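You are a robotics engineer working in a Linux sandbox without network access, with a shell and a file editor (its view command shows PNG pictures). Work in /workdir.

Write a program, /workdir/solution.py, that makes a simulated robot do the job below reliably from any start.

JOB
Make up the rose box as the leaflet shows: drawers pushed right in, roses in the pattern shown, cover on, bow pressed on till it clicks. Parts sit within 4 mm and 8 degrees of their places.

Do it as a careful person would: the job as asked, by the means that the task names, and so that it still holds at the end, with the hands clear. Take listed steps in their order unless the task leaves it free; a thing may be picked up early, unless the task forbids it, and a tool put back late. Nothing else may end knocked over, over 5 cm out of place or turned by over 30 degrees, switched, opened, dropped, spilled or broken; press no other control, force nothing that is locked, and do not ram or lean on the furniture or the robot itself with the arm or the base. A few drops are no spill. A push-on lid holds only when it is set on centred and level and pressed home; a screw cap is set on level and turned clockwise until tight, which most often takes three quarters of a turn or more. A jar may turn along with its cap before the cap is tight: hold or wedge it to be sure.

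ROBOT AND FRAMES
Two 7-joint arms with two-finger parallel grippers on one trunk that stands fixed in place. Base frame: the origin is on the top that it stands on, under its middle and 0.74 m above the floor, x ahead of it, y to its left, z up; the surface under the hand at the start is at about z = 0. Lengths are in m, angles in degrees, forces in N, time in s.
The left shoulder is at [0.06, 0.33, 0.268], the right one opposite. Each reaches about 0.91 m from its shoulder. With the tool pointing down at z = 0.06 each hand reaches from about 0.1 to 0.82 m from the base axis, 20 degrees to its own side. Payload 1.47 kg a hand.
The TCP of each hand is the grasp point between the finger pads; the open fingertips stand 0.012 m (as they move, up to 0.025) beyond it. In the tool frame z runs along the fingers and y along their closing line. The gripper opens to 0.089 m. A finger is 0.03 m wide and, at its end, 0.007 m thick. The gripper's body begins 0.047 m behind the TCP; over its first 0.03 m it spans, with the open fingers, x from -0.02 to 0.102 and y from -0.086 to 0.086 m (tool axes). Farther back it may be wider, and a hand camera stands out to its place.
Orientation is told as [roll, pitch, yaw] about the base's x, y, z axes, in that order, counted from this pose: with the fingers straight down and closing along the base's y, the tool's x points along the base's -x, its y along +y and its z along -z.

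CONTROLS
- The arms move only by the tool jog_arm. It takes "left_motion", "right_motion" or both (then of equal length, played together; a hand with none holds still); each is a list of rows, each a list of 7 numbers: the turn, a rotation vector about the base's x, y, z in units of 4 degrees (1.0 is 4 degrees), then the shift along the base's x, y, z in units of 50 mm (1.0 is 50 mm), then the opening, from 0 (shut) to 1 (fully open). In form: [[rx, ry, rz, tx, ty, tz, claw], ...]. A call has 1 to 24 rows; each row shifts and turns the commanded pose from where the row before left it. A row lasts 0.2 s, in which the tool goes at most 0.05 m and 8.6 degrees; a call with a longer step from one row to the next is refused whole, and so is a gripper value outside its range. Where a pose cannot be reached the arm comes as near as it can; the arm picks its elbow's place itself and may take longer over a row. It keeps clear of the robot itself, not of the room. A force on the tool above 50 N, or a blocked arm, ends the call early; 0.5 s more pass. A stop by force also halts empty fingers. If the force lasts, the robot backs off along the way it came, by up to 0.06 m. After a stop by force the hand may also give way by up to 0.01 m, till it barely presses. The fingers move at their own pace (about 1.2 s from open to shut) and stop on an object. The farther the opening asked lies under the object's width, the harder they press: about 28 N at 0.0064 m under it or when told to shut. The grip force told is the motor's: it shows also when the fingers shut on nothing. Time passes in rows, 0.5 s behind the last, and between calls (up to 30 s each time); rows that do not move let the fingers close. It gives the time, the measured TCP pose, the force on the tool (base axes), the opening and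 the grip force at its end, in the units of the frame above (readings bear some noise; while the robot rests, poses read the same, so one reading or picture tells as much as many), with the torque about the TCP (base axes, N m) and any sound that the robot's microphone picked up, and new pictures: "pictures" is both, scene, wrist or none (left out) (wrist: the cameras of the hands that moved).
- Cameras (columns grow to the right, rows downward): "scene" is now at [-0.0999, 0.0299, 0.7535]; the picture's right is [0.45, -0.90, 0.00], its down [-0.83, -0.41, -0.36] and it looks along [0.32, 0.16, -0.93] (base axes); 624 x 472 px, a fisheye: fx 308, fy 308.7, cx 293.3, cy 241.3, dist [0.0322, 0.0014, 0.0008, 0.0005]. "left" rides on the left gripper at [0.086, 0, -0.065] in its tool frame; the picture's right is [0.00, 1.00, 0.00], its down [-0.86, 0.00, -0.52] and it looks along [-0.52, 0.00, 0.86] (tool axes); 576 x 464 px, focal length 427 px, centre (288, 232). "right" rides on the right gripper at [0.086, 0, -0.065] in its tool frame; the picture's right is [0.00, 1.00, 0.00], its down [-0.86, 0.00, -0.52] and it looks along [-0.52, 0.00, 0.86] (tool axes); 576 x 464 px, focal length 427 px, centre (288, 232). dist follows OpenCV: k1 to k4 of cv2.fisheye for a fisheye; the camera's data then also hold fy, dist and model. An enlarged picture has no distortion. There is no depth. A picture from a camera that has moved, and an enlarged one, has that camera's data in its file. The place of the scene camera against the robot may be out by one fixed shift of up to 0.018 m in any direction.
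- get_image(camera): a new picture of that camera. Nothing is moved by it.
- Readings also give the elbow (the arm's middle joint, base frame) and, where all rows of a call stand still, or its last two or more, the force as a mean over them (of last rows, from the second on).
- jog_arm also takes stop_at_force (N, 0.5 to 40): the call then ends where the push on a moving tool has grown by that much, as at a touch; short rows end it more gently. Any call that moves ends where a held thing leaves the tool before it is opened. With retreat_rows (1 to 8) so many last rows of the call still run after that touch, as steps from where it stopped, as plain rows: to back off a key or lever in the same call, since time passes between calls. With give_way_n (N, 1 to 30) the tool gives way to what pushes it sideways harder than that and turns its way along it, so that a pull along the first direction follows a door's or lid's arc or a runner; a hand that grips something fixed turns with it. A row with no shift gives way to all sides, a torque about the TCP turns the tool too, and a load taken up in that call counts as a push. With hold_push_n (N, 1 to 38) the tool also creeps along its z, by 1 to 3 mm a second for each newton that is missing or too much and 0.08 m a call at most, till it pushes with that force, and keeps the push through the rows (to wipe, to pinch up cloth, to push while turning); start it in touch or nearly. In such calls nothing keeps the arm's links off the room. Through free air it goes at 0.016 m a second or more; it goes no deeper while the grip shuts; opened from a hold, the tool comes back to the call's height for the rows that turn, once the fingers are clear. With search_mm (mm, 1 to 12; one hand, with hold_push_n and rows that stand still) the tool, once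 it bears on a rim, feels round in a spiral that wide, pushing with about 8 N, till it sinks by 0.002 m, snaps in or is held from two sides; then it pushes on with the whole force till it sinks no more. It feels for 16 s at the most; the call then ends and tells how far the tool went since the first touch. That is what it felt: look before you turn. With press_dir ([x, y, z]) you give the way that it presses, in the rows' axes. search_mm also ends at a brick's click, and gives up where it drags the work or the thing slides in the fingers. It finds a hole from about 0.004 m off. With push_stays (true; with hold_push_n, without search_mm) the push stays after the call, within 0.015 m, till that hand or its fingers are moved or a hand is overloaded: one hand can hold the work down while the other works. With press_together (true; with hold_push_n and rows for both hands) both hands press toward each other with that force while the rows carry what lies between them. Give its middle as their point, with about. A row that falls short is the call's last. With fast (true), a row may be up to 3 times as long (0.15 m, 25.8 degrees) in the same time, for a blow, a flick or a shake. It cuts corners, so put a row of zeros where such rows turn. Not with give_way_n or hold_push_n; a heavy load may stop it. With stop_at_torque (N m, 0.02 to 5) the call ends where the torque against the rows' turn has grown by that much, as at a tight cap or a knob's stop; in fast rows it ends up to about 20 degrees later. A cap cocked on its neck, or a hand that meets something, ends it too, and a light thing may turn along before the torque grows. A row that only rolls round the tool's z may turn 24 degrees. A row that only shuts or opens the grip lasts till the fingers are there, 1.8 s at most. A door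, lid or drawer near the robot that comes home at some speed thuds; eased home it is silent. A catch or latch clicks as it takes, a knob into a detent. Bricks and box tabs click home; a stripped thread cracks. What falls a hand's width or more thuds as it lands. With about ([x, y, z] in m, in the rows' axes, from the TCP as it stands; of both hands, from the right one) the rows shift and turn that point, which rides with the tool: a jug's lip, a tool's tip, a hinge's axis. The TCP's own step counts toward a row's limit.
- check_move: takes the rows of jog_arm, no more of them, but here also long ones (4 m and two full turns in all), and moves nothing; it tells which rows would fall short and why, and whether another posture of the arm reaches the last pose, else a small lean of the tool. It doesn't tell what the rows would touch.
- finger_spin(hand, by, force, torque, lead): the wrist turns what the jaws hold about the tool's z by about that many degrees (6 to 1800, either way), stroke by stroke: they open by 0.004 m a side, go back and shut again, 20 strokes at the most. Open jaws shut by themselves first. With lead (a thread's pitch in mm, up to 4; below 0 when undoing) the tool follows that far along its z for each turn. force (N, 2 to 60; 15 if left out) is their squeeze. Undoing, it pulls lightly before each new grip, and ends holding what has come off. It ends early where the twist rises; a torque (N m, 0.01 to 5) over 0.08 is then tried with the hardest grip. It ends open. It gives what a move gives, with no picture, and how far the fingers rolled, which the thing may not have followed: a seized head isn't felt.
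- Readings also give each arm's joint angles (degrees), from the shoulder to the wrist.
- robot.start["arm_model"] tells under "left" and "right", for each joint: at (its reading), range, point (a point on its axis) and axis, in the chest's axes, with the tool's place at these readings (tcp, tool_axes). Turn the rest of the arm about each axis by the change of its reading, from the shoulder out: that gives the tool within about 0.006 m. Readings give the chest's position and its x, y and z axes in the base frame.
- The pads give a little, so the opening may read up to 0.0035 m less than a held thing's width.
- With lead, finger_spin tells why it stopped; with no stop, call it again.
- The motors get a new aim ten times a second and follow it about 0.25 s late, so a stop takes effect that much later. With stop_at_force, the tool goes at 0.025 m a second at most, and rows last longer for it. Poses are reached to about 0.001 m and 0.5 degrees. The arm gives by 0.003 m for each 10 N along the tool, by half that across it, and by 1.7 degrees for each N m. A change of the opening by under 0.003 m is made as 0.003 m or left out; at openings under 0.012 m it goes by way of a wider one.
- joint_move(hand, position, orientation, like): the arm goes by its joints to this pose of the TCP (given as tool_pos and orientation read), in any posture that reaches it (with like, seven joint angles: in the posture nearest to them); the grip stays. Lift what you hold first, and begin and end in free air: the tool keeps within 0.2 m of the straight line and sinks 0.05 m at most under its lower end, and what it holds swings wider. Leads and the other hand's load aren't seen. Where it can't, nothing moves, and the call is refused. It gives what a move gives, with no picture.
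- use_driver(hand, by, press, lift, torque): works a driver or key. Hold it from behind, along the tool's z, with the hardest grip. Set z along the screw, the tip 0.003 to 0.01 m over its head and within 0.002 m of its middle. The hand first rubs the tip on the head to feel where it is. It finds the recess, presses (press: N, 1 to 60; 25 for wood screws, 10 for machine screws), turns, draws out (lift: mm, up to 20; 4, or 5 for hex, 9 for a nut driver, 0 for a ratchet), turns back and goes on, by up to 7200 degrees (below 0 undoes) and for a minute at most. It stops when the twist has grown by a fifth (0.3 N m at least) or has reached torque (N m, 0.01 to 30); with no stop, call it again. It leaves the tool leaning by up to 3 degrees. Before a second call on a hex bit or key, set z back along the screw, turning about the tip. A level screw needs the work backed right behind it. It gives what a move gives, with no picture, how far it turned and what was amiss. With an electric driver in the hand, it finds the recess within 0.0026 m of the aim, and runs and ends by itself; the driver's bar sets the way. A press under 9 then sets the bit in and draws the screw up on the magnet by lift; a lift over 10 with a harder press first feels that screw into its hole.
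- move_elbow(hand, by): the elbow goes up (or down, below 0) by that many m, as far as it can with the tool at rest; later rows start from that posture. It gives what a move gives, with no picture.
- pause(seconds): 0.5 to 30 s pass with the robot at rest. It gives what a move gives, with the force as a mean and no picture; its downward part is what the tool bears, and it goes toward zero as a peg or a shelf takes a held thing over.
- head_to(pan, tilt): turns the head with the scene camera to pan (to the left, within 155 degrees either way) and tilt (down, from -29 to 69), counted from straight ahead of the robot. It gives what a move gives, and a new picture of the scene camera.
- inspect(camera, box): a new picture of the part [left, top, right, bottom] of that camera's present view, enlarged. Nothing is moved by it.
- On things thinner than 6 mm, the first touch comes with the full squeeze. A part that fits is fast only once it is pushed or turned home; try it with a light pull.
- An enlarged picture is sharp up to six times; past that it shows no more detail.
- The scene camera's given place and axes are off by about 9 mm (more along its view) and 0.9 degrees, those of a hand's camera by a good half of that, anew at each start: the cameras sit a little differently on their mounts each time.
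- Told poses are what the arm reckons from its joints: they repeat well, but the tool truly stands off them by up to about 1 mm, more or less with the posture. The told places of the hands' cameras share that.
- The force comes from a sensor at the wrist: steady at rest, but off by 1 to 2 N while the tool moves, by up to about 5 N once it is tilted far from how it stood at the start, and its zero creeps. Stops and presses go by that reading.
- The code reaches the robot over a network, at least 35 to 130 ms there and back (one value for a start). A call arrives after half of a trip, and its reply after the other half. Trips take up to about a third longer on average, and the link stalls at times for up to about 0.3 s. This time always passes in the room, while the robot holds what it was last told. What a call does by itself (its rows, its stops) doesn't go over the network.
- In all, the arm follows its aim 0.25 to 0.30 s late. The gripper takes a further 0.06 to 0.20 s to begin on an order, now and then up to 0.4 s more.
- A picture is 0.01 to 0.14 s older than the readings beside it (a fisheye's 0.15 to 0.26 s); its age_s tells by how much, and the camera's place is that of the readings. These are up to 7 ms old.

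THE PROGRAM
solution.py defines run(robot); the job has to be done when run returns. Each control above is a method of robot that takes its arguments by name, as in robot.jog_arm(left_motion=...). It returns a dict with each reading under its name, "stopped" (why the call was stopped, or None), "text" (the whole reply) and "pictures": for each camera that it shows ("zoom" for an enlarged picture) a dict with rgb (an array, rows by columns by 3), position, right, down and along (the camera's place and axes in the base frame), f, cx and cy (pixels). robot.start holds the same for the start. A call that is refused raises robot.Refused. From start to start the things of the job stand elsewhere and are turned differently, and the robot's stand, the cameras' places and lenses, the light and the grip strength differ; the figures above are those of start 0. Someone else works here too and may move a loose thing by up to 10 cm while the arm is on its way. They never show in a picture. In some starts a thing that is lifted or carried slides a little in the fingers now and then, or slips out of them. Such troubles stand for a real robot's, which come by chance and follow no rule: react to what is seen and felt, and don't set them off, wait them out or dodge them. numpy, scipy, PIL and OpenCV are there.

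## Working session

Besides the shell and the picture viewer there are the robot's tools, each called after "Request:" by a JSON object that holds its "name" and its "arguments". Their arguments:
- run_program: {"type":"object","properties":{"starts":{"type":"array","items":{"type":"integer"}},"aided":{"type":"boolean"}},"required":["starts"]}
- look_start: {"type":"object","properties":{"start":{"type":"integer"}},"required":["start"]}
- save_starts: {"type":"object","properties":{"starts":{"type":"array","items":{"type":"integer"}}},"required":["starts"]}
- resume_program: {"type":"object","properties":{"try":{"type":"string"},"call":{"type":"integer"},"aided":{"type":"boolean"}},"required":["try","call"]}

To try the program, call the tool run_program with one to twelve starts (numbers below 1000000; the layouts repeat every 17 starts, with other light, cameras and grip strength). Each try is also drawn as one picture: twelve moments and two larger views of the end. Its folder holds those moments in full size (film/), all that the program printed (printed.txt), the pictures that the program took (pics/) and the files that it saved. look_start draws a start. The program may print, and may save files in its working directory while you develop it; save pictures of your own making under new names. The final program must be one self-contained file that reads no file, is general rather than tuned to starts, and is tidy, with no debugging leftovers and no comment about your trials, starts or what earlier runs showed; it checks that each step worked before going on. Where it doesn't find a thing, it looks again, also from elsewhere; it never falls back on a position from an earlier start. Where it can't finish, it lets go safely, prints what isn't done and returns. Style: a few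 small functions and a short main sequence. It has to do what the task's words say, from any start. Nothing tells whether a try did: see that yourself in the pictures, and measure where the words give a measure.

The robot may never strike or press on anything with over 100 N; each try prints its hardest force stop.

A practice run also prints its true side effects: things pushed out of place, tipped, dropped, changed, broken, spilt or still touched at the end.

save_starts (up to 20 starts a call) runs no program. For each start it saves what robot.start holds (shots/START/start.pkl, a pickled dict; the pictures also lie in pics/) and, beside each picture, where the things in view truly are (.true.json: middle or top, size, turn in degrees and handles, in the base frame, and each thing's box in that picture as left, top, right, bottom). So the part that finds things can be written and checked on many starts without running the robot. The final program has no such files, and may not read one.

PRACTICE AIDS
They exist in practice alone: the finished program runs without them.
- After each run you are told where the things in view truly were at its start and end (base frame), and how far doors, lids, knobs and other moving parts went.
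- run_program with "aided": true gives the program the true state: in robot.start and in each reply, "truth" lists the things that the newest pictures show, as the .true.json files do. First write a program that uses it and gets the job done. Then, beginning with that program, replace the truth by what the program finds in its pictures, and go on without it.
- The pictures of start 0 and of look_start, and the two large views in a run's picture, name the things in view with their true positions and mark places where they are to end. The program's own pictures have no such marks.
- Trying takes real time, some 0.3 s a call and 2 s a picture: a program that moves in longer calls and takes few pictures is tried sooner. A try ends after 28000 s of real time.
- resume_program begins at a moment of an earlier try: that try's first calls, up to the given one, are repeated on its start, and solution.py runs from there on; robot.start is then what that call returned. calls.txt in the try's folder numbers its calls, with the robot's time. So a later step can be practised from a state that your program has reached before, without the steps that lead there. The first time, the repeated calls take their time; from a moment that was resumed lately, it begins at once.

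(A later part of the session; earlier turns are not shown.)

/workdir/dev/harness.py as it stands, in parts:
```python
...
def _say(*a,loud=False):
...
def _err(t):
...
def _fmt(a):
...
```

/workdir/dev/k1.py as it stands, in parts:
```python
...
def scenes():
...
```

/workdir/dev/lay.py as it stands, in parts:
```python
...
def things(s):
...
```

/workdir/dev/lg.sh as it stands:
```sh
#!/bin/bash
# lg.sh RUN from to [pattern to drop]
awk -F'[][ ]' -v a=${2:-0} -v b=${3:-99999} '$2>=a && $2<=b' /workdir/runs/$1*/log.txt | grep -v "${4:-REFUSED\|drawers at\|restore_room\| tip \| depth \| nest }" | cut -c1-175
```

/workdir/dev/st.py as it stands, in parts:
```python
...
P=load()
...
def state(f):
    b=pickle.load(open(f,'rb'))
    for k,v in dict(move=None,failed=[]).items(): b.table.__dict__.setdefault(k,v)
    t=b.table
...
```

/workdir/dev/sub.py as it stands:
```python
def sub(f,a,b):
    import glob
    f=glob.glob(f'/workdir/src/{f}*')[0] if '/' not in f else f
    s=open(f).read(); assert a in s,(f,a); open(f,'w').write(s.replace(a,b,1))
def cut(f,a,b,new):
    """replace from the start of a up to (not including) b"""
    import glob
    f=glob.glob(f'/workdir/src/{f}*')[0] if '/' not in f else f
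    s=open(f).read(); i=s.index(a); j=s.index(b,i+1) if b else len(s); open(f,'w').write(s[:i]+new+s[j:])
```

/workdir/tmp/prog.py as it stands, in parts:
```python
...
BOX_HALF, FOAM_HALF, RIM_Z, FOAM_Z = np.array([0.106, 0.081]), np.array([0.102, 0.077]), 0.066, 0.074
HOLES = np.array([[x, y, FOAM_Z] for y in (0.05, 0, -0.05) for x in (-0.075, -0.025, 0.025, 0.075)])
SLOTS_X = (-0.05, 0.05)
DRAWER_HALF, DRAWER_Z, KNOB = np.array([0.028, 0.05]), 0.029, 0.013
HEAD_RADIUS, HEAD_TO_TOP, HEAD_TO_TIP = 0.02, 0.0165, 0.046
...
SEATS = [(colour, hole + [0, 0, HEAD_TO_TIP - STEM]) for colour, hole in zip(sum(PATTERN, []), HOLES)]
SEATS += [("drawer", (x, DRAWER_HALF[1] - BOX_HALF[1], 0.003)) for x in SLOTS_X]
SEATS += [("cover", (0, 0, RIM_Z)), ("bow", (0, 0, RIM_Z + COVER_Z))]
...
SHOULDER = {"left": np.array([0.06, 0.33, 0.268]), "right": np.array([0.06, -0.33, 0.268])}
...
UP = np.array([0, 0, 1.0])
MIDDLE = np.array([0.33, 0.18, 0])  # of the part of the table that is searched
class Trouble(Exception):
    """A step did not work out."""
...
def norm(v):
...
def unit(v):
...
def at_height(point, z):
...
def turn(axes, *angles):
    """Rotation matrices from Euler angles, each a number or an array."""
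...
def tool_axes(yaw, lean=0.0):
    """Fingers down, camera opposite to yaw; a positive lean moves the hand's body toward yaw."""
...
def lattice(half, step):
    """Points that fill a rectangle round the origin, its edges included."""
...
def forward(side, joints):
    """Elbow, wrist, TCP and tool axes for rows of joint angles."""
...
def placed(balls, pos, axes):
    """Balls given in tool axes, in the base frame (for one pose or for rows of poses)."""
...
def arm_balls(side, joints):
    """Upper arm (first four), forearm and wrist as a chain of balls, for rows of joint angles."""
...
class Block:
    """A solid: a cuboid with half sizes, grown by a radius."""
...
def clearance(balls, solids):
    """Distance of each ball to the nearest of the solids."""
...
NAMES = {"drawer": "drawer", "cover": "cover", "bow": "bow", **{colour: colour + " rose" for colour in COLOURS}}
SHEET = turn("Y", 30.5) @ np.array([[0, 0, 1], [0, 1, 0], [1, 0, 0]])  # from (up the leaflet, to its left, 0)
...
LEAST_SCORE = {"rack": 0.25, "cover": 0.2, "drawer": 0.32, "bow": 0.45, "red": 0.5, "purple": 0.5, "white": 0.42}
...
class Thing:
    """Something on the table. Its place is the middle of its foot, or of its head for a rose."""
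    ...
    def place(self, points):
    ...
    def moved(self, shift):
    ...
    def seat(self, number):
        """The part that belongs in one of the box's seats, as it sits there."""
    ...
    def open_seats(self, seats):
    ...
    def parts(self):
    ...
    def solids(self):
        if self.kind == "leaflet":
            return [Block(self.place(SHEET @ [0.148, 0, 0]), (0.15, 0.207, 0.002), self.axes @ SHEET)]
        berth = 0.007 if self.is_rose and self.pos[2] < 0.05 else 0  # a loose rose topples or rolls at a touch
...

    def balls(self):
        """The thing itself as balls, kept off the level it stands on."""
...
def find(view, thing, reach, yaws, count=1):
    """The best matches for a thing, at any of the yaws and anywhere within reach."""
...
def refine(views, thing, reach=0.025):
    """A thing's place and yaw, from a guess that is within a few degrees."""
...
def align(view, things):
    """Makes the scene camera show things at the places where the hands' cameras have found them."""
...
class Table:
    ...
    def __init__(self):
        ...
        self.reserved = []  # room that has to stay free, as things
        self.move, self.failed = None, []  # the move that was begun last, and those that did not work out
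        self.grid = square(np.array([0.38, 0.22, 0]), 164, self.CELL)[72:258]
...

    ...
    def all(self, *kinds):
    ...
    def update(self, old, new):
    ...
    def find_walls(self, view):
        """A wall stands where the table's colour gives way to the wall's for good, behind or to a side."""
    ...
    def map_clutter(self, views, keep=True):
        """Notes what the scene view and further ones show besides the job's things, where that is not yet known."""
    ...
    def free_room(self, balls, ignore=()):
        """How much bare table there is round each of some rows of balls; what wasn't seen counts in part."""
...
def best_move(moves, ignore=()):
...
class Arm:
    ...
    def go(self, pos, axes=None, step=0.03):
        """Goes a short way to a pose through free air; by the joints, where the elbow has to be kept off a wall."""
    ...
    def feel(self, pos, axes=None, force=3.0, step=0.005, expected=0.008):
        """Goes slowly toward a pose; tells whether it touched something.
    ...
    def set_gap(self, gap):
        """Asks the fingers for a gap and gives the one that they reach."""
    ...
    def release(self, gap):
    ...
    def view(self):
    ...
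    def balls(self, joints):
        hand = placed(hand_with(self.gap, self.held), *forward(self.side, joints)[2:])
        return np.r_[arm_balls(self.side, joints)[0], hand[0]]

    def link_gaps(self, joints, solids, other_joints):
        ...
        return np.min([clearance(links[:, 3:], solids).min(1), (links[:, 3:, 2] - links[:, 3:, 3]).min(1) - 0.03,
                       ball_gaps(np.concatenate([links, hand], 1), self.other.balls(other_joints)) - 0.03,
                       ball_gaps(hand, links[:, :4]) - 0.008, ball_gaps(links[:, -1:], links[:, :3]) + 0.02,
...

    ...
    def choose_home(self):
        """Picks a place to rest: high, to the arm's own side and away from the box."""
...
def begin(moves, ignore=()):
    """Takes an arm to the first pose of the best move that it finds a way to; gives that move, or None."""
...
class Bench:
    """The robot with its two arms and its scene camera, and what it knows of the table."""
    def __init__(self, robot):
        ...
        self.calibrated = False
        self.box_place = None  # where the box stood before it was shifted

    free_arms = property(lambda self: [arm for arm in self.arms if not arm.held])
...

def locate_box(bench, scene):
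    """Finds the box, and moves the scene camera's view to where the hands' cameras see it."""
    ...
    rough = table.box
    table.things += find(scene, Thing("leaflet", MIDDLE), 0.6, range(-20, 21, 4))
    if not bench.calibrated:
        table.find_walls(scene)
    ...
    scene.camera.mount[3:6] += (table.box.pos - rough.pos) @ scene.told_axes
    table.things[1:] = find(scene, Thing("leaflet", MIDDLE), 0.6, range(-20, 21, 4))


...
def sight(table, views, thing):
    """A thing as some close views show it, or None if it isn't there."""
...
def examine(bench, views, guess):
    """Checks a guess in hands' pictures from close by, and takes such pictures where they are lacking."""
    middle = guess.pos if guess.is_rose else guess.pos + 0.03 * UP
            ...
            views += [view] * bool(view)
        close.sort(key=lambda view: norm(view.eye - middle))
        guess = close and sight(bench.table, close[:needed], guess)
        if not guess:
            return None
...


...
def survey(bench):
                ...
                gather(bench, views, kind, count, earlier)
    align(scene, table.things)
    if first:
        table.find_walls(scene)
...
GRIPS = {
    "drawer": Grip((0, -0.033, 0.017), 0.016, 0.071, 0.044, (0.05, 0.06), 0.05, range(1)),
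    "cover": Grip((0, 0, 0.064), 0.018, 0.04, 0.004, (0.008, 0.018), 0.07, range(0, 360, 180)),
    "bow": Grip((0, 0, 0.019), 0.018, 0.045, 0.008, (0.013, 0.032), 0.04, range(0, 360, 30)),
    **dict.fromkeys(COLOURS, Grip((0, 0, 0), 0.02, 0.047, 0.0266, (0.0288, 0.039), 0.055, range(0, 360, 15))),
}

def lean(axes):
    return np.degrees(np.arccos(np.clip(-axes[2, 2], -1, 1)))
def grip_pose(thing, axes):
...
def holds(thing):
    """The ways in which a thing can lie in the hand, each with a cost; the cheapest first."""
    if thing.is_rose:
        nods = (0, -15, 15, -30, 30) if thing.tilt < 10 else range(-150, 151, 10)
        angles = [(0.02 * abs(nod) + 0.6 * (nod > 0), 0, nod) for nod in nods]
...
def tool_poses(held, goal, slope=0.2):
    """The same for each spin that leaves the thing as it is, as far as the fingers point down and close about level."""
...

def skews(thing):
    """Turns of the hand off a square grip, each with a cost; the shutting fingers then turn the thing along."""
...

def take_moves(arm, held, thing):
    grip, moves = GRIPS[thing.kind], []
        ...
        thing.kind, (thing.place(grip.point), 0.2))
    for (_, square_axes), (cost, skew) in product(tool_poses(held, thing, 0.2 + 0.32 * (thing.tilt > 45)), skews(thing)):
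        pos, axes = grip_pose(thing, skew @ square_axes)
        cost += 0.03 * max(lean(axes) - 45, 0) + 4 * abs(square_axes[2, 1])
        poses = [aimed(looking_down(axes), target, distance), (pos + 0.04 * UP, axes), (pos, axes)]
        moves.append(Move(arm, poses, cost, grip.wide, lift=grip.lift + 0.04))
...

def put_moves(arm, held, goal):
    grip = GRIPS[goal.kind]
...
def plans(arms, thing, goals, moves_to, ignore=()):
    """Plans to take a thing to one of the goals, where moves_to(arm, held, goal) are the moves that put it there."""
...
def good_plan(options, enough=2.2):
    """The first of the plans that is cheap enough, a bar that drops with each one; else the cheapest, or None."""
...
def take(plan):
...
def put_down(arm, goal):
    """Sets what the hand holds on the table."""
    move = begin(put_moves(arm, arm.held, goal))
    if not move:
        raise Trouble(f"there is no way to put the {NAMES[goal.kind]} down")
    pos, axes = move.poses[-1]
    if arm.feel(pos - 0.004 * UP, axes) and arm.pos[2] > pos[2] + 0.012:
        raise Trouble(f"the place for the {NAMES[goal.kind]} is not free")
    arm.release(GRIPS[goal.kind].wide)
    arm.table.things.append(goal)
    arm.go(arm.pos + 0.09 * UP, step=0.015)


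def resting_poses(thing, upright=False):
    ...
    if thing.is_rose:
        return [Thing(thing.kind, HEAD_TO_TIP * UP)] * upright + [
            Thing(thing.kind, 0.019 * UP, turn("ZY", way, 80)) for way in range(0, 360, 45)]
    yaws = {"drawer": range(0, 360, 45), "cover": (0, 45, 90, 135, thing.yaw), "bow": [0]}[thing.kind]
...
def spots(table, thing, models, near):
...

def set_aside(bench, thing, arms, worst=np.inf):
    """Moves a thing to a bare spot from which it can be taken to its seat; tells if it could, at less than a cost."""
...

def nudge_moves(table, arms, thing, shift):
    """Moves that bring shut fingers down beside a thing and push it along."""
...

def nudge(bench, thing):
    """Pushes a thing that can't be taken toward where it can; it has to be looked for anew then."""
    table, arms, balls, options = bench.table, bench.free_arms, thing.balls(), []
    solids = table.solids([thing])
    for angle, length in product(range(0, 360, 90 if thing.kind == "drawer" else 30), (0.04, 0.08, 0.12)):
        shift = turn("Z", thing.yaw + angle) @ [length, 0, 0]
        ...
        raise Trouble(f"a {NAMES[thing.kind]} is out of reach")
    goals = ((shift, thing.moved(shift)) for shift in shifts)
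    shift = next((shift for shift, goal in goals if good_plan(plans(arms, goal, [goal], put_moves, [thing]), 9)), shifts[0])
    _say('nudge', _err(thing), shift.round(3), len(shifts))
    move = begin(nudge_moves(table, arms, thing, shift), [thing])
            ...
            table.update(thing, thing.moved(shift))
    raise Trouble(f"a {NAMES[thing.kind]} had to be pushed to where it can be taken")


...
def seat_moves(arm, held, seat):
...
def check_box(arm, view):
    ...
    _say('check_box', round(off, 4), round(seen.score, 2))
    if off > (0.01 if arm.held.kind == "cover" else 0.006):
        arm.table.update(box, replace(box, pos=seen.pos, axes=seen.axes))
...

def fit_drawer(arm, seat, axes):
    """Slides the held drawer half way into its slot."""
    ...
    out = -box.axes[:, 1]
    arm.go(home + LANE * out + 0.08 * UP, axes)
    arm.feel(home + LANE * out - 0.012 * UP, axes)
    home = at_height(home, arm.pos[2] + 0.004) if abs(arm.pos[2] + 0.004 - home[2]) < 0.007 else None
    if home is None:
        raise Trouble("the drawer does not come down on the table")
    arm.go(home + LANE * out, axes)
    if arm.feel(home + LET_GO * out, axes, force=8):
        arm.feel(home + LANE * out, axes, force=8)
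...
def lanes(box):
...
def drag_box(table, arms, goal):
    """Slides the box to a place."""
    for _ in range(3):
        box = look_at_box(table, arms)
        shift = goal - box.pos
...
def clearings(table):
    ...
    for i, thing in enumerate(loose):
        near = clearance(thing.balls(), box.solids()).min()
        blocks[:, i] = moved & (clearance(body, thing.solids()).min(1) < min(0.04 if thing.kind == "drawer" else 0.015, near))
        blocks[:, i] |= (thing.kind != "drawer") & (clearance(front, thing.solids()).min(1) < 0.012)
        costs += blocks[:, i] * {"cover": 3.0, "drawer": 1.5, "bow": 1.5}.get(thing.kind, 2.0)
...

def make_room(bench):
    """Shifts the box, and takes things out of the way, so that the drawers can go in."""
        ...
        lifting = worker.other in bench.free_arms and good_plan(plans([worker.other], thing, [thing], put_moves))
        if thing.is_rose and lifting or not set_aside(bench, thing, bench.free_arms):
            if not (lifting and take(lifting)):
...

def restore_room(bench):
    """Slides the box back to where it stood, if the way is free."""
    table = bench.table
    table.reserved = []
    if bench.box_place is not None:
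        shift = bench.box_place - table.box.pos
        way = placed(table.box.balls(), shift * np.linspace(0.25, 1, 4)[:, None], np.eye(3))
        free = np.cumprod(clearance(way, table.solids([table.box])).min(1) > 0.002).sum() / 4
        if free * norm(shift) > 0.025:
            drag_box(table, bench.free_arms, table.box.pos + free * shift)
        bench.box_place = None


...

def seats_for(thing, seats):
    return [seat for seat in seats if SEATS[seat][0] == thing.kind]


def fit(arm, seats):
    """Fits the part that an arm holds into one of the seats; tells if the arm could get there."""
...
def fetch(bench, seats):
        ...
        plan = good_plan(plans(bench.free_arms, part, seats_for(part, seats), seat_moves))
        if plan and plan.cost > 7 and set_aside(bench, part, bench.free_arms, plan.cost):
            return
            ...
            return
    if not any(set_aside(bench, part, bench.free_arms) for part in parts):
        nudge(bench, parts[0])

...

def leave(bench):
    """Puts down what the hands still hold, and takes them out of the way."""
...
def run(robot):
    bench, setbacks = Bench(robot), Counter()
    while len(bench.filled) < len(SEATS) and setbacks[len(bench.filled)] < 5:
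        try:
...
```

```bash
cd /workdir/dev && cat > ed.py <<'E'
from sub import *
# other arm
sub('20','self.other.balls(other_joints)) - 0.03,','self.other.balls(other_joints)) - 0.055,')
# leaflet
sub('16','(0.15, 0.207, 0.002), self.axes @ SHEET)','(0.152, 0.21, 0.003), self.axes @ SHEET)')
sub('30','''def locate_box(bench, scene):''','''def locate_leaflet(table, scene):
    leaflet = refine([scene], find(scene, Thing("leaflet", MIDDLE), 0.6, [0])[0], 0.04)
    table.things = [thing for thing in table.things if thing.kind != "leaflet"] + [refine([scene], leaflet)]


def locate_box(bench, scene):''')
sub('30','''    table.things += find(scene, Thing("leaflet", MIDDLE), 0.6, range(-20, 21, 4))
''','''    locate_leaflet(table, scene)
''')
sub('30','''    table.things[1:] = find(scene, Thing("leaflet", MIDDLE), 0.6, range(-20, 21, 4))
''','''    locate_leaflet(table, scene)
''')
sub('30','''    align(scene, table.things)
''','''    align(scene, [thing for thing in table.things if thing.kind != "leaflet"])
    locate_leaflet(table, scene)
''')
# examine
sub('30','''        close.sort(key=lambda view: norm(view.eye - middle))
        guess = close and sight(bench.table, close[:needed], guess)
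        if not guess:''','''        if not close:
            return guess if guess.score >= LEAST_SCORE[guess.kind] else None
        close.sort(key=lambda view: norm(view.eye - middle))
        guess = sight(bench.table, close[:needed], guess)
        if not guess:''')
sub('30','''and takes such pictures where they are lacking."""''','''taken now if need be; a good one stands where none can be had."""''')
# holds, skews
sub('40','range(-150, 151, 10)','range(-170, 171, 10)')
cut('40','def skews','def take_moves','')
sub('40','''    for (_, square_axes), (cost, skew) in product(tool_poses(held, thing, 0.2 + 0.32 * (thing.tilt > 45)), skews(thing)):
        pos, axes = grip_pose(thing, skew @ square_axes)
        cost += 0.03 * max(lean(axes) - 45, 0) + 4 * abs(square_axes[2, 1])
''','''    skews = (0, 12, -12, 24, -24) if 45 < thing.tilt < 145 else [0]  # a lying rose turns along with the shutting fingers
    for (_, square_axes), skew in product(tool_poses(held, thing, 0.2 + 0.32 * (thing.tilt > 45)), skews):
        pos, axes = grip_pose(thing, turn("Z", skew) @ square_axes)
        cost = 0.06 * abs(skew) + 0.03 * max(lean(axes) - 45, 0) + 4 * abs(axes[2, 1])
''')
sub('40','''    """Sets what the hand holds on the table."""
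    move = begin(put_moves(arm, arm.held, goal))
    if not move:
        raise Trouble(f"there is no way to put the {NAMES[goal.kind]} down")
    pos, axes = move.poses[-1]
    if arm.feel(pos - 0.004 * UP, axes) and arm.pos[2] > pos[2] + 0.012:
        raise Trouble(f"the place for the {NAMES[goal.kind]} is not free")
    arm.release(GRIPS[goal.kind].wide)
    arm.table.things.append(goal)
    arm.go(arm.pos + 0.09 * UP, step=0.015)
''','''    """Sets what the hand holds on the table; tells if the arm got there and found the place free."""
    move = begin(put_moves(arm, arm.held, goal))
    if not move:
        return False
    pos, axes = move.poses[-1]
    if not arm.feel(pos - 0.004 * UP, axes) or arm.pos[2] < pos[2] + 0.012:
        arm.release(GRIPS[goal.kind].wide)
        arm.table.things.append(goal)
    arm.go(at_height(arm.pos, move.poses[0][0][2]), step=0.015)
    return not arm.held
''')
sub('40','''        return [Thing(thing.kind, HEAD_TO_TIP * UP)] * upright + [
            Thing(thing.kind, 0.019 * UP, turn("ZY", way, 80)) for way in range(0, 360, 45)]''','''        return [Thing(thing.kind, HEAD_TO_TIP * UP)] * upright + [
            Thing(thing.kind, 0.02 * UP, turn("ZY", way, 100 if thing.tilt > 120 else 80)) for way in range(0, 360, 45)]''')
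cut('40','def set_aside','def nudge_moves','''def relays(bench, thing, onward):
    """Plans that take a thing to bare spots; with onward, their costs include taking it from there to its seat."""
    table, arms = bench.table, bench.free_arms
    seats = seats_for(thing, table.box.open_seats(range(len(SEATS))))[:1]
    for spot in islice(spots(table, thing, resting_poses(thing), at_height(thing.pos + table.box.pos, 0) / 2), 24):
        plan = good_plan(plans(arms, thing, [spot], put_moves))
        rest = plan and onward and good_plan(plans(arms, spot, seats, seat_moves, [thing]), 4)
        if rest or plan and not onward:
            yield replace(plan, cost=plan.cost + (rest.cost if rest else 0))


def set_aside(bench, thing, onward=True, worst=np.inf):
    """Moves a thing to a bare spot; tells if there was a way to, at less than a cost."""
    plan = good_plan(relays(bench, thing, onward), 7 if onward else 4)
    if not plan or plan.cost > worst:
        return False
    _say('set aside', _err(thing), plan.arm.side, plan.goal.pos.round(2), round(plan.cost, 1), round(lean(plan.held.axes * -1)))
    if take(plan) and not put_down(plan.arm, plan.goal):
        unload(plan.arm)
    return True


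def unload(arm):
    """Puts what the hand holds on a bare spot."""
    thing = arm.load
    models = [model for model in resting_poses(thing, upright=True) if tool_poses(arm.held, model)]
    if not any(put_down(arm, spot) for spot in islice(spots(arm.table, thing, models, at_height(arm.table.box.pos, 0)), 60)):
        raise Trouble(f"there is no room to put the {NAMES[thing.kind]} down")


''')
cut('90','def seats_for','def fit(','')
sub('40','''def lean(axes):''','''def seats_for(thing, seats):
    return [seat for seat in seats if SEATS[seat][0] == thing.kind]


def lean(axes):''')
sub('90','set_aside(bench, part, bench.free_arms, plan.cost)','set_aside(bench, part, worst=plan.cost + 0.5)')
sub('90','set_aside(bench, part, bench.free_arms) for','set_aside(bench, part) for')
sub('60','set_aside(bench, thing, bench.free_arms)','set_aside(bench, thing, onward=False)')
sub('90','setbacks[len(bench.filled)] < 5','setbacks[len(bench.filled)] < 8')
# drawer
sub('50','''    if off > (0.01 if arm.held.kind == "cover" else 0.006):''','''    if off > 0.01:''')
cut('50','''    arm.go(home + LANE * out + 0.08 * UP, axes)
    arm.feel(''','''    if arm.feel(home + LET_GO * out''','''    arm.go(home + LANE * out + 0.08 * UP, axes)
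    set_level(arm, at_height(home + LANE * out, home[2] - SLOT_Z), axes)
    home = at_height(home, arm.pos[2] + SLOT_Z + 0.001)
    arm.go(home + LANE * out, axes)
''')
sub('50','''def fit_drawer(''','''def set_level(arm, pos, axes):
    """Stands the held drawer on the table; if it has tipped in the fingers, it is let down and gripped anew."""
    arm.feel(pos - 0.009 * UP, axes)
    if not -0.007 < arm.pos[2] - pos[2] < 0.02:
        raise Trouble("the drawer does not come down on the table")
    if arm.pos[2] > pos[2] + 0.002:
        _say('regrip', round(arm.pos[2] - pos[2], 4))
        held = arm.held
        arm.release(0.064)
        arm.go(pos, axes)
        arm.held = held
        arm.set_gap(GRIPS["drawer"].tight)


def fit_drawer(''')
sub('00','SLOTS_X = (-0.05, 0.05)','SLOTS_X, SLOT_Z = (-0.05, 0.05), 0.003')
sub('00','DRAWER_HALF[1] - BOX_HALF[1], 0.003)','DRAWER_HALF[1] - BOX_HALF[1], SLOT_Z)')
E
python3 ed.py && cd .. && python3 dev/build.py --abort && cat dev/pl.py && grep -n "set_aside\|skews" src/*.py dev/build.py dev/harness.py 2>/dev/null
```

```text
2164 lines
"""pl.py run n: cost of the best plan for each part, and the route to it from rest"""
from st import *
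import time
def report(b):
    t=b.table
    for a in b.arms:
        a.choose_home(); j=a.home.postures[0]; pos,ax=[p[0] for p in P.forward(a.side,j)[2:]]
        a.readings.update({a.side+'_joint angles':j,a.side+'_tool_pos':pos,a.side+'_orientation':P.Rotation.from_matrix(ax@P.tool_axes(0)).as_euler('xyz',degrees=True)})
    out=[]
    for th in t.things:
        if th.kind not in P.NAMES: continue
        t0=time.time(); seats=P.seats_for(th,range(16))
        p=P.good_plan(P.plans(b.arms,th,seats[-1:],P.seat_moves))
        if not p: out.append(f'{th.kind}{th.pos[:2].round(2)}t{th.tilt:.0f}:NONE {time.time()-t0:.0f}s'); continue
        m=P.best_move(P.take_moves(p.arm,p.held,th),[th]); w=p.arm.route(m.postures,[])
        if p.cost>3 or len(w)!=1 or time.time()-t0>3: out.append(f'{th.kind}{th.pos[:2].round(2)}t{th.tilt:.0f}:{p.arm.side[0]}{p.cost:.1f}/{len(w)} {time.time()-t0:.0f}s')
    print(' | '.join(out))
if __name__=='__main__':
    for a in sys.argv[1:]:
        run,n=a.split(':'); print(run,end=' '); report(last_state(run,int(n)))
src/40_handling.py:72:    skews = (0, 12, -12, 24, -24) if 45 < thing.tilt < 145 else [0]  # a lying rose turns along with the shutting fingers
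src/40_handling.py:73:    for (_, square_axes), skew in product(tool_poses(held, thing, 0.2 + 0.32 * (thing.tilt > 45)), skews):
src/40_handling.py:208:def set_aside(bench, thing, onward=True, worst=np.inf):
src/60_room.py:93:        if thing.is_rose and lifting or not set_aside(bench, thing, onward=False):
src/90_main.py:27:        if plan and plan.cost > 7 and set_aside(bench, part, worst=plan.cost + 0.5):
src/90_main.py:36:    if not any(set_aside(bench, part) for part in parts):
```

```bash
cd /workdir/dev && cat > ed.py <<'E'
from sub import *
sub('40','''    """Sets what the hand holds on the table; tells if the arm got there and found the place free."""''','''    """Sets what the hand holds on the table; tells if the arm found a way there."""''')
sub('40','''    if not arm.feel(pos - 0.004 * UP, axes) or arm.pos[2] < pos[2] + 0.012:
        arm.release(GRIPS[goal.kind].wide)
        arm.table.things.append(goal)
    arm.go(at_height(arm.pos, move.poses[0][0][2]), step=0.015)
    return not arm.held
''','''    if arm.feel(pos - 0.004 * UP, axes) and arm.pos[2] > pos[2] + 0.015:
        arm.table.reserved.append(goal)
        raise Trouble(f"the place for the {NAMES[goal.kind]} is not free")
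    arm.release(GRIPS[goal.kind].wide)
    arm.table.things.append(goal)
    arm.go(arm.pos + 0.09 * UP, step=0.015)
    return True
''')
cut('90','def leave','def run','''def empty_hands(bench):
    back_off(bench)
    for arm in bench.arms:
        if arm.held:
            unload(arm)


def let_go(bench):
    """Lowers what the hands hold till it touches something, and lets go of it there."""
    for arm in bench.arms:
        if arm.held:
            arm.feel(at_height(arm.pos, 0.02))
            arm.release(GRIPS[arm.held.kind].wide)


def leave(bench):
    """Puts down what the hands still hold, and takes them out of the way."""
    for step in (empty_hands, empty_hands, let_go, back_off, Bench.rest):
        try:
            step(bench)
        except Trouble as trouble:
            print(f"While leaving: {trouble}.")


''')
E
python3 ed.py; cat > k9.py <<'E'
"""dry run of make_room + fetch decisions"""
from k1 import *
import time
def rest(b):
    for a in b.arms:
        a.choose_home(); j=a.home.postures[0]; pos,ax=[p[0] for p in P.forward(a.side,j)[2:]]
        a.readings.update({a.side+'_joint angles':j,a.side+'_tool_pos':pos,a.side+'_orientation':P.Rotation.from_matrix(ax@P.tool_axes(0)).as_euler('xyz',degrees=True)})
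def f(t): return f'{t.kind}({t.pos[0]:.2f},{t.pos[1]:.2f} t{t.tilt:.0f} y{t.yaw:.0f})'
P._err=f; P._fmt=lambda l:[f(t) for t in l]
def say(*a):
    if a[0]=='plan' and a[4]<3.5: return
    print('  ',*a)
P._say=say
def take(plan):
    plan.arm.table.things.remove(plan.thing); plan.arm.held=plan.held; return True
def put_down(arm,goal):
    if not P.best_move(P.put_moves(arm,arm.held,goal)): return False
    arm.held=None; arm.table.things.append(goal if goal.tilt<95 else P.replace(goal,axes=goal.axes@P.turn('Y',-15))); return True
def drag_box(table,arms,goal): print('   drag',(goal-table.box.pos).round(3)); table.update(table.box,table.box.moved(goal-table.box.pos))
def fit(arm,seats):
    for s in P.seats_for(arm.held,seats):
        if P.best_move(P.seat_moves(arm,arm.held,s)): arm.table.box.filled.add(s); arm.held=None; return True
    return False
real_begin=P.begin
def begin(moves,ignore=()):
    m=P.best_move(moves,ignore); t=ignore[0]; print('   nudge by',m.arm.side,round(m.cost,1)); d=m.poses[2][0]-m.poses[1][0]
    m.arm.table.update(t,t.moved(d-0.012*P.unit(d)))
P.take,P.put_down,P.drag_box,P.fit,P.begin=take,put_down,drag_box,fit,begin
P.look_at_box=lambda *a:None; P.survey=lambda b:None
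def dry(b):
    for k in range(5):
        try: P.assemble(b); print('   DONE'); return
        except P.Trouble as t: print('   TROUBLE',t)
if __name__=='__main__':
    for run,b,v in scenes():
        if any(a in run for a in sys.argv[1:]):
            t0=time.time(); print(run); P.locate_leaflet(b.table,v); b.table.find_walls(v); b.table.known[:]=b.table.clutter[:]=False; b.table.map_clutter([v]); rest(b); dry(b); print('  ',round(time.time()-t0),'s')
E
(python3 k9.py 030_start4 030_start8 > ../tmp/o1.txt 2>&1 &) ; python3 k9.py 030_start6 029_start0; sleep 5; cat ../tmp/o1.txt
```

```text
029_start0
   room 6.1 [0. 0. 0.] ['cover(0.30,-0.30 t0 y-0)'] left 10
   set aside cover(0.30,-0.30 t0 y-0) left [0.57 0.35 0.  ] 2.3 180
   set aside drawer(0.51,-0.32 t0 y-173) right [ 0.43 -0.15  0.  ] 7.0 180
   plan drawer(0.43,-0.15 t0 y180) left 12 4.4 180
   plan red(0.23,0.37 t80 y-104) left 0 4.4 150
   DONE
   23 s
030_start6
   room 5.5 [0.075 0.    0.   ] ['drawer(0.43,-0.14 t0 y-169)', 'bow(0.42,0.01 t0 y0)'] right 6
   set aside drawer(0.43,-0.14 t0 y-169) right [ 0.49 -0.11  0.  ] 1.8 180
   set aside bow(0.42,0.01 t0 y0) left [0.13 0.13 0.  ] 3.1 166
   drag [0.075 0.    0.   ]
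   drag [-0.075  0.     0.   ]
   set aside red(0.53,0.24 t156 y180) right [ 0.49 -0.11  0.02] 10.8 40
   nudge red(0.12,0.23 t0 y0) [0.035 0.02  0.   ] 6
   nudge by left 2.7
   TROUBLE a red rose had to be pushed to where it can be taken
   plan red(0.15,0.25 t0 y0) left 9 4.6 150
   DONE
   119 s
030_start4
   room 5.2 [ 0.09 -0.03  0.  ] ['drawer(0.46,0.07 t0 y178)', 'bow(0.48,0.22 t0 y0)'] right 10
   TROUBLE a drawer is out of reach
   room 5.2 [ 0.09 -0.03  0.  ] ['drawer(0.46,0.07 t0 y178)', 'bow(0.48,0.22 t0 y0)'] right 10
   TROUBLE a drawer is out of reach
   room 5.2 [ 0.09 -0.03  0.  ] ['drawer(0.46,0.07 t0 y178)', 'bow(0.48,0.22 t0 y0)'] right 10
   TROUBLE a drawer is out of reach
   room 5.2 [ 0.09 -0.03  0.  ] ['drawer(0.46,0.07 t0 y178)', 'bow(0.48,0.22 t0 y0)'] right 10
   TROUBLE a drawer is out of reach
   room 5.2 [ 0.09 -0.03  0.  ] ['drawer(0.46,0.07 t0 y178)', 'bow(0.48,0.22 t0 y0)'] right 10
   TROUBLE a drawer is out of reach
   28 s
030_start8
   room 4.4 [0. 0. 0.] ['cover(0.24,0.10 t0 y-5)'] left 1
   set aside cover(0.24,0.10 t0 y-5) left [ 0.11 -0.17  0.  ] 3.0 166
   plan drawer(0.50,0.08 t0 y-180) left 12 3.7 168
   plan purple(0.42,0.33 t80 y84) left 2 4.8 160
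   plan red(0.49,0.61 t0 y0) left 0 3.9 165
   plan white(0.36,0.55 t0 y0) left 4 4.0 165
   plan cover(0.11,-0.17 t0 y-5) left 14 3.5 166
   DONE
   22 s
```

```bash
cd /workdir/dev && cat > ed.py <<'E'
from sub import *
sub('40','''def put_moves(''','''def can_take(arms, thing, ignore):
    return any(best_move(take_moves(arm, held, thing), ignore) for (_, held), arm in product(holds(thing), arms))


def put_moves(''')
sub('40','''    plan = good_plan(relays(bench, thing, onward), 7 if onward else 4)
''','''    plan = can_take(bench.free_arms, thing, [thing]) and good_plan(relays(bench, thing, onward), 7 if onward else 4)
''')
sub('40','''    goals = ((shift, thing.moved(shift)) for shift in shifts)
    shift = next((shift for shift, goal in goals if good_plan(plans(arms, goal, [goal], put_moves, [thing]), 9)), shifts[0])
''','''    shift = next((shift for shift in shifts if can_take(arms, thing.moved(shift), [thing])), shifts[0])
''')
cut('60','def make_room','def restore_room','''def choose_room(bench):
    """The cheapest shift of the box for the drawers to go in, the things in the way, and the arm for the work."""
    best, tried = None, []
    bench.table.reserved = []
    for cost, shift, blockers in clearings(bench.table):
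        if len(tried) > 30 or (best and best[0] < cost + 1):
            break
        if all(norm(shift - other) > 0.025 for other in tried):
            tried.append(shift)
            for arm in bench.free_arms:
                total = cost + drawer_cost(arm, shift, blockers)
                best = (total, shift, blockers, arm) if total < (best[0] if best else np.inf) else best
    if not best:
        raise Trouble("there is no room for the drawers to go in")
    _say('room', round(best[0], 1), best[1].round(3), _fmt(best[2]), best[3].side, len(tried))
    return best[1:]


def clear_away(bench, thing, helper):
    """Sets a thing aside, or has the helping arm hold it up; tells if there was a way to."""
    lifting = not helper.held and good_plan(plans([helper], thing, [thing], put_moves))
    if not (lifting and thing.is_rose) and set_aside(bench, thing, onward=False):
        return True
    if lifting:
        take(lifting)
    return bool(lifting)


def make_room(bench):
    """Takes things out of the way and shifts the box, so that the drawers can go in."""
    table = bench.table
    for _ in range(7):
        (shift, blockers, worker), box = choose_room(bench), table.box
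        table.reserved = [box.moved(share * shift) for share in (0, 0.5, 1)] + lanes(box.moved(shift))
        if not blockers:
            if norm(shift) > 0.001:
                bench.box_place = box.pos if bench.box_place is None else bench.box_place
                drag_box(table, [worker], box.pos + shift)
            return
        blockers.sort(key=lambda thing: thing.kind not in ("drawer", "bow"))
        if not any(clear_away(bench, thing, worker.other) for thing in blockers):
            nudge(bench, blockers[0])
    raise Trouble("things stay in the way of the drawers")


''')
E
python3 ed.py; (python3 k9.py 030_start4 030_start7 029_start9 > ../tmp/o1.txt 2>&1 &) ; python3 k9.py 030_start6 028_start5 028_start1; sleep 15; cat ../tmp/o1.txt
```

```text
Still running in the background as job /tmp/bash_jobs.1000/c63573c1770c (pid 7508).
```

```bash
cat /tmp/bash_jobs.1000/c63573c1770c/stdout | head -50; head -50 /workdir/tmp/o1.txt; ps aux | grep k9 | head
```

```text
029_start9
   room 1.3 [0. 0. 0.] ['bow(0.47,0.01 t0 y0)'] right 1
   set aside bow(0.47,0.01 t0 y0) left [0.15 0.11 0.  ] 2.4 166
   room -0.2 [0. 0. 0.] [] right 1
   plan red(0.12,0.21 t0 y0) left 3 3.9 150
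   set aside white(0.52,0.17 t168 y-128) left [0.51 0.17 0.02] 9.4 40
   DONE
   69 s
030_start4
   room 5.2 [ 0.09 -0.03  0.  ] ['drawer(0.46,0.07 t0 y178)', 'bow(0.48,0.22 t0 y0)'] right 10
   set aside bow(0.48,0.22 t0 y0) right [0.11 0.09 0.  ] 2.8 180
   room 3.7 [ 0.09 -0.03  0.  ] ['drawer(0.46,0.07 t0 y178)'] right 3
   TROUBLE a drawer is out of reach
   room 3.7 [ 0.09 -0.03  0.  ] ['drawer(0.46,0.07 t0 y178)'] right 3
   TROUBLE a drawer is out of reach
   room 3.7 [ 0.09 -0.03  0.  ] ['drawer(0.46,0.07 t0 y178)'] right 3
   TROUBLE a drawer is out of reach
   room 3.7 [ 0.09 -0.03  0.  ] ['drawer(0.46,0.07 t0 y178)'] right 3
   TROUBLE a drawer is out of reach
   room 3.7 [ 0.09 -0.03  0.  ] ['drawer(0.46,0.07 t0 y178)'] right 3
   TROUBLE a drawer is out of reach
   15 s
030_start7
   room 4.3 [0. 0. 0.] ['cover(0.23,0.11 t0 y-9)'] left 2
   set aside cover(0.23,0.11 t0 y-9) right [0.17 0.07 0.  ] 1.4 180
   room 1.3 [0. 0. 0.] [] left 1
   plan drawer(0.43,0.08 t0 y-174) left 12 3.8 168
   TROUBLE no red rose is to be seen
   TROUBLE no red rose is to be seen
   TROUBLE no red rose is to be seen
   TROUBLE no red rose is to be seen
   TROUBLE no red rose is to be seen
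   6 s
agent     7540  0.0  0.0   4320  2652 ?        S    10:25   0:00 grep k9
```

```bash
kill -- -$(cat /tmp/bash_jobs.1000/c63573c1770c/pid); cd /workdir/dev; sed -i 's/^import time$/import time,faulthandler,os\nfaulthandler.dump_traceback_later(int(os.environ.get("T",250)),exit=True)/' k9.py; (T=150 timeout 200 python3 -u k9.py 028_start1 028_start5 > ../tmp/o1.txt 2>&1 &); T=150 timeout 200 python3 -u k9.py 030_start6 2>&1 | cut -c1-140 | head -30; cut -c1-140 ../tmp/o1.txt | head -40
```

```text
030_start6
   room 5.5 [0.075 0.    0.   ] ['drawer(0.43,-0.14 t0 y-169)', 'bow(0.42,0.01 t0 y0)'] right 6
   set aside drawer(0.43,-0.14 t0 y-169) right [ 0.49 -0.11  0.  ] 1.8 180
   room 4.0 [0.075 0.    0.   ] ['bow(0.42,0.01 t0 y0)'] right 5
   set aside bow(0.42,0.01 t0 y0) left [0.13 0.13 0.  ] 3.1 166
   room 2.5 [0.075 0.    0.   ] [] right 5
   drag [0.075 0.    0.   ]
   drag [-0.075  0.     0.   ]
   set aside red(0.53,0.24 t156 y180) right [ 0.49 -0.11  0.02] 10.8 40
   nudge red(0.12,0.23 t0 y0) [0.035 0.02  0.   ] 6
   nudge by left 2.7
   TROUBLE a red rose had to be pushed to where it can be taken
   plan red(0.15,0.25 t0 y0) left 9 4.6 150
   DONE
   104 s
028_start1
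   room 5.7 [-0.015 -0.075  0.   ] ['cover(0.32,-0.30 t0 y-0)'] right 1
   set aside cover(0.32,-0.30 t0 y-0) left [0.61 0.33 0.  ] 2.6 180
   room 2.7 [-0.015 -0.075  0.   ] [] right 1
   drag [-0.015 -0.075  0.   ]
   drag [0.015 0.075 0.   ]
   plan red(0.05,0.17 t0 y0) left 3 8.0 150
   DONE
   80 s
028_start5
   room 10.7 [0.18 0.   0.  ] ['drawer(0.42,0.13 t0 y176)', 'bow(0.44,0.36 t0 y0)'] left 31
   set aside drawer(0.42,0.13 t0 y176) right [0.43 0.13 0.  ] 2.0 180
```

```bash
cd /workdir/dev && pkill -f k9.py; cat > ed.py <<'E'
from sub import *
cut('60','def make_room','def restore_room','''def make_room(bench):
    """Takes things out of the way and shifts the box, so that the drawers can go in."""
    (shift, blockers, worker), box = choose_room(bench), bench.table.box
    bench.table.reserved = [box.moved(share * shift) for share in (0, 0.5, 1)] + lanes(box.moved(shift))
    blockers.sort(key=lambda thing: thing.kind not in ("drawer", "bow"))
    while blockers:
        blockers.remove(next((thing for thing in blockers if clear_away(bench, thing, worker.other)), None)
                        or work_free(bench, blockers[0]))
    if norm(shift) > 0.001:
        drag_box(bench.table, [worker], box.pos + shift)


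def work_free(bench, thing):
    """Slides the box away from a thing that can't be taken, or pushes the thing; all has to be looked at anew then."""
    table, box, arms = bench.table, bench.table.box, bench.free_arms
    table.reserved = []
    beside = lanes(box) and clearance(thing.balls(), box.solids()).min() < 0.05
    for shift in sorted(lattice((0.06, 0.06), 0.02), key=norm)[1:] if beside else ():
        shifted = table.update(box, box.moved(shift))
        helps = table.free_room(shifted.balls(), [shifted]) > 0.002 and can_take(arms, thing, [thing])
        table.update(shifted, box)
        if helps:
            drag_box(table, arms, shifted.pos + 0.005 * unit(shift))
            break
    else:
        nudge(table, arms, thing)
    raise Trouble(f"a {NAMES[thing.kind]} had to be worked free")


''')
cut('60','def restore_room',None,'''def restore_room(bench):
    """Slides the box back to where it stood, if the way is free."""
    table = bench.table
    table.reserved = []
    if table.box_place is not None:
        shift = table.box_place - table.box.pos
        way = placed(table.box.balls(), shift * np.linspace(0.25, 1, 4)[:, None], np.eye(3))
        free = np.cumprod(clearance(way, table.solids([table.box])).min(1) > 0.002).sum() / 4
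        if free * norm(shift) > 0.025:
            drag_box(table, bench.free_arms, table.box.pos + free * shift)
        table.box_place = None
''')
sub('60','''    """Slides the box to a place."""
''','''    """Slides the box to a place."""
    table.box_place = table.box.pos if table.box_place is None else table.box_place
''')
sub('30','''        self.box_place = None  # where the box stood before it was shifted
''','')
sub('17','''        self.move, self.failed''','''        self.box_place = None  # where the box stood before it was shifted
        self.move, self.failed''')
sub('40','''def nudge(bench, thing):
    """Pushes a thing that can't be taken toward where it can; it has to be looked for anew then."""
    table, arms, balls, options = bench.table, bench.free_arms, thing.balls(), []
    solids = table.solids([thing])
''','''def nudge(table, arms, thing):
    """Pushes a thing that can't be taken toward where it can."""
    balls, solids, options = thing.balls(), table.solids([thing]), []
''')
sub('40','''    raise Trouble(f"a {NAMES[thing.kind]} had to be pushed to where it can be taken")
''','')
sub('90','nudge(bench, parts[0])','work_free(bench, parts[0])')
sub('60','''        blockers.remove(next((thing for thing in blockers if clear_away(bench, thing, worker.other)), None)
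                        or work_free(bench, blockers[0]))
''','''        cleared = next((thing for thing in blockers if clear_away(bench, thing, worker.other)), None)
        if not cleared:
            work_free(bench, blockers[0])
        blockers.remove(cleared)
''')
sub('/workdir/dev/st.py','dict(move=None,failed=[])','dict(move=None,failed=[],box_place=b.__dict__.get("box_place"))')
sub('/workdir/dev/k9.py',"def drag_box(table,arms,goal): print(","def drag_box(table,arms,goal): table.box_place=table.box.pos if table.box_place is None else table.box_place; print(")
E
python3 ed.py; (T=250 timeout 300 python3 -u k9.py 028_start5 > ../tmp/o1.txt 2>&1 &); T=250 timeout 300 python3 -u k9.py 030_start4 2>&1 | cut -c1-140 | head -30; sleep 60; cut -c1-140 ../tmp/o1.txt | head -40; ./lg.sh 028_start5 0 200 | grep "room\|set aside"; ./lg.sh 028_start1 | grep "red(0.0"
```

```text
030_start4
   room 5.2 [ 0.09 -0.03  0.  ] ['drawer(0.46,0.07 t0 y178)', 'bow(0.48,0.22 t0 y0)'] right 10
   set aside bow(0.48,0.22 t0 y0) right [0.11 0.09 0.  ] 2.8 180
   drag [-0.025  0.     0.   ]
   TROUBLE a drawer had to be worked free
   room 3.8 [ 0.12 -0.03  0.  ] ['drawer(0.46,0.07 t0 y178)'] right 3
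   set aside drawer(0.46,0.07 t0 y178) left [ 0.11 -0.11  0.  ] 3.8 156
   drag [ 0.12 -0.03  0.  ]
   plan drawer(0.11,-0.11 t0 y-90) left 12 5.2 168
   drag [-0.095  0.03   0.   ]
   set aside white(0.17,0.36 t180 y-128) left [0.45 0.07 0.02] 9.8 60
   plan white(0.45,0.07 t85 y90) left 10 3.9 150
   DONE
   63 s
028_start5
   room 10.7 [0.18 0.   0.  ] ['drawer(0.42,0.13 t0 y176)', 'bow(0.44,0.36 t0 y0)'] left 31
   set aside drawer(0.42,0.13 t0 y176) right [0.43 0.13 0.  ] 2.0 180
   set aside bow(0.44,0.36 t0 y0) left [ 0.17 -0.09  0.  ] 1.7 180
   drag [0.18 0.   0.  ]
   drag [-0.18  0.    0.  ]
   plan red(0.29,0.62 t0 y0) left 9 3.5 165
   DONE
   27 s
[73 102s] == make_room real 91 cpu 21
[73 102s] room 8.4 [0.18 0.   0.  ] [bow(0.438,0.364,0.000 y0 s0.48)<-0.0,0.5>] left 21
[73 102s] set aside bow(0.438,0.364,0.000 y0 s0.48)<-0.0,0.5> left [0.15 0.55 0.  ] 1.4 3.3
[231 399s] plan red(0.053,0.168,0.046 y0 s0.98)<-0.2,0.2 t0> right 3 3.2 165
[237 409s] hover red(0.053,0.168,0.046 y0 s0.93)<0.0,-0.2 t0> [-0.0003 -0.      0.    ] 0.77
```

```bash
cd /workdir/dev && sed -i 's/^for j in sorted.*/for j in (1,): print(j,*[f"{r[1]}{r[2]}:{r[3]}{r[4]}q{r[5]}" for r in rows if r[0]==j and r[1]>0.005])/' k8.py && python3 k8.py; cat > ed.py <<'E'
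from sub import *
sub('20','self.other.balls(other_joints)) - 0.055,','self.other.balls(other_joints)) - 0.035,')
sub('20','''        return np.r_[arm_balls(self.side, joints)[0], hand[0]]''','''        return np.r_[arm_balls(self.side, joints)[0], hand[0], [[*SHOULDER[self.side], 0.08]]]''')
sub('60','''        near = clearance(thing.balls(), box.solids()).min()
        blocks[:, i] = moved & (clearance(body, thing.solids()).min(1) < min(0.04 if thing.kind == "drawer" else 0.015, near))
''','''        fingers = [Block(thing.place(GRIPS["drawer"].point), (0.05, 0.01, 0.03), thing.axes)] * (thing.kind == "drawer")
        near = clearance(box.balls(), thing.solids() + fingers).min()
        blocks[:, i] = moved & (clearance(body, thing.solids() + fingers).min(1) < min(0.015, near))
''')
E
python3 ed.py;  (T=250 timeout 300 python3 -u k9.py 028_start5 > ../tmp/o1.txt 2>&1 &); T=250 timeout 300 python3 -u k9.py 028_start1 030_start8 2>&1 | cut -c1-140 | head -30; cut -c1-140 ../tmp/o1.txt | head -40; cd ..; python3 dev/build.py --abort
```

```text
161
1 0.009ok:r20q-28 0.01ok:r20q-27 0.01ok:r33q-28 0.01ok:r33q-28 0.011REF:r26q-28 0.011REF:r26q-27 0.012REF:r26q-28 0.012REF:r26q-27 0.012ok:r33q6 0.013ok:r16q-28 0.014ok:r33q-28 0.016REF:r24q-27 0.017REF:r24q-28 0.019ok:r30q-66 0.02REF:r24q-27 0.02REF:r28q-28 0.02REF:r28q-27 0.021REF:r24q-28 0.021REF:r28q-28 0.021REF:r28q-27 0.021ok:r23q-28 0.023ok:r20q-66 0.023ok:r30q-42 0.025REF:r14q-27 0.025ok:r20q-16 0.028ok:r33q-28 0.029ok:r33q-28 0.032REF:r24q6 0.032REF:r24q8 0.034REF:r24q6 0.034ok:r33q-28 0.036ok:r22q-28 0.037ok:r23q-28 0.038REF:r24q-27 0.038ok:r23q-26 0.039ok:r33q11 0.041ok:r10q-28 0.042ok:r20q-28 0.042ok:r30q-17 0.043ok:r10q-28 0.043ok:r30q-27 0.044ok:r33q-49 0.047ok:r20q-22 0.047ok:r23q-56 0.048ok:r20q-23 0.048ok:r20q-22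 0.048ok:r23q-28 0.053ok:r33q-28 0.057ok:r26q-11 0.058ok:r23q-17 0.059ok:r14q-28 0.059ok:r26q-12 0.06ok:r14q-27 0.06ok:r30q-49 0.06ok:r33q-7 0.061ok:r33q-8 0.064ok:r10q-33 0.064ok:r30q-67 0.066ok:r20q-67
028_start1
   room 5.7 [-0.015 -0.075  0.   ] ['cover(0.32,-0.30 t0 y-0)'] right 1
   set aside cover(0.32,-0.30 t0 y-0) left [0.61 0.33 0.  ] 2.5 180
   drag [-0.015 -0.075  0.   ]
   drag [0.015 0.075 0.   ]
   plan red(0.05,0.17 t0 y0) left 3 8.0 150
   DONE
   72 s
030_start8
   room 4.4 [0. 0. 0.] ['cover(0.24,0.10 t0 y-5)'] left 1
   set aside cover(0.24,0.10 t0 y-5) left [ 0.11 -0.17  0.  ] 3.0 166
   plan drawer(0.50,0.08 t0 y-180) left 12 3.7 168
   plan purple(0.42,0.33 t80 y84) left 2 4.8 160
   plan red(0.49,0.61 t0 y0) left 0 3.9 165
   plan white(0.36,0.55 t0 y0) left 4 4.0 165
   DONE
   22 s
028_start5
   room 9.2 [0.18 0.   0.  ] ['bow(0.44,0.36 t0 y0)'] left 24
   set aside bow(0.44,0.36 t0 y0) left [ 0.17 -0.09  0.  ] 1.7 180
   drag [0.18 0.   0.  ]
   plan drawer(0.42,0.13 t0 y176) left 12 3.5 180
   drag [-0.18  0.    0.  ]
   plan red(0.29,0.62 t0 y0) left 9 3.5 165
   DONE
   31 s
2215 lines
```

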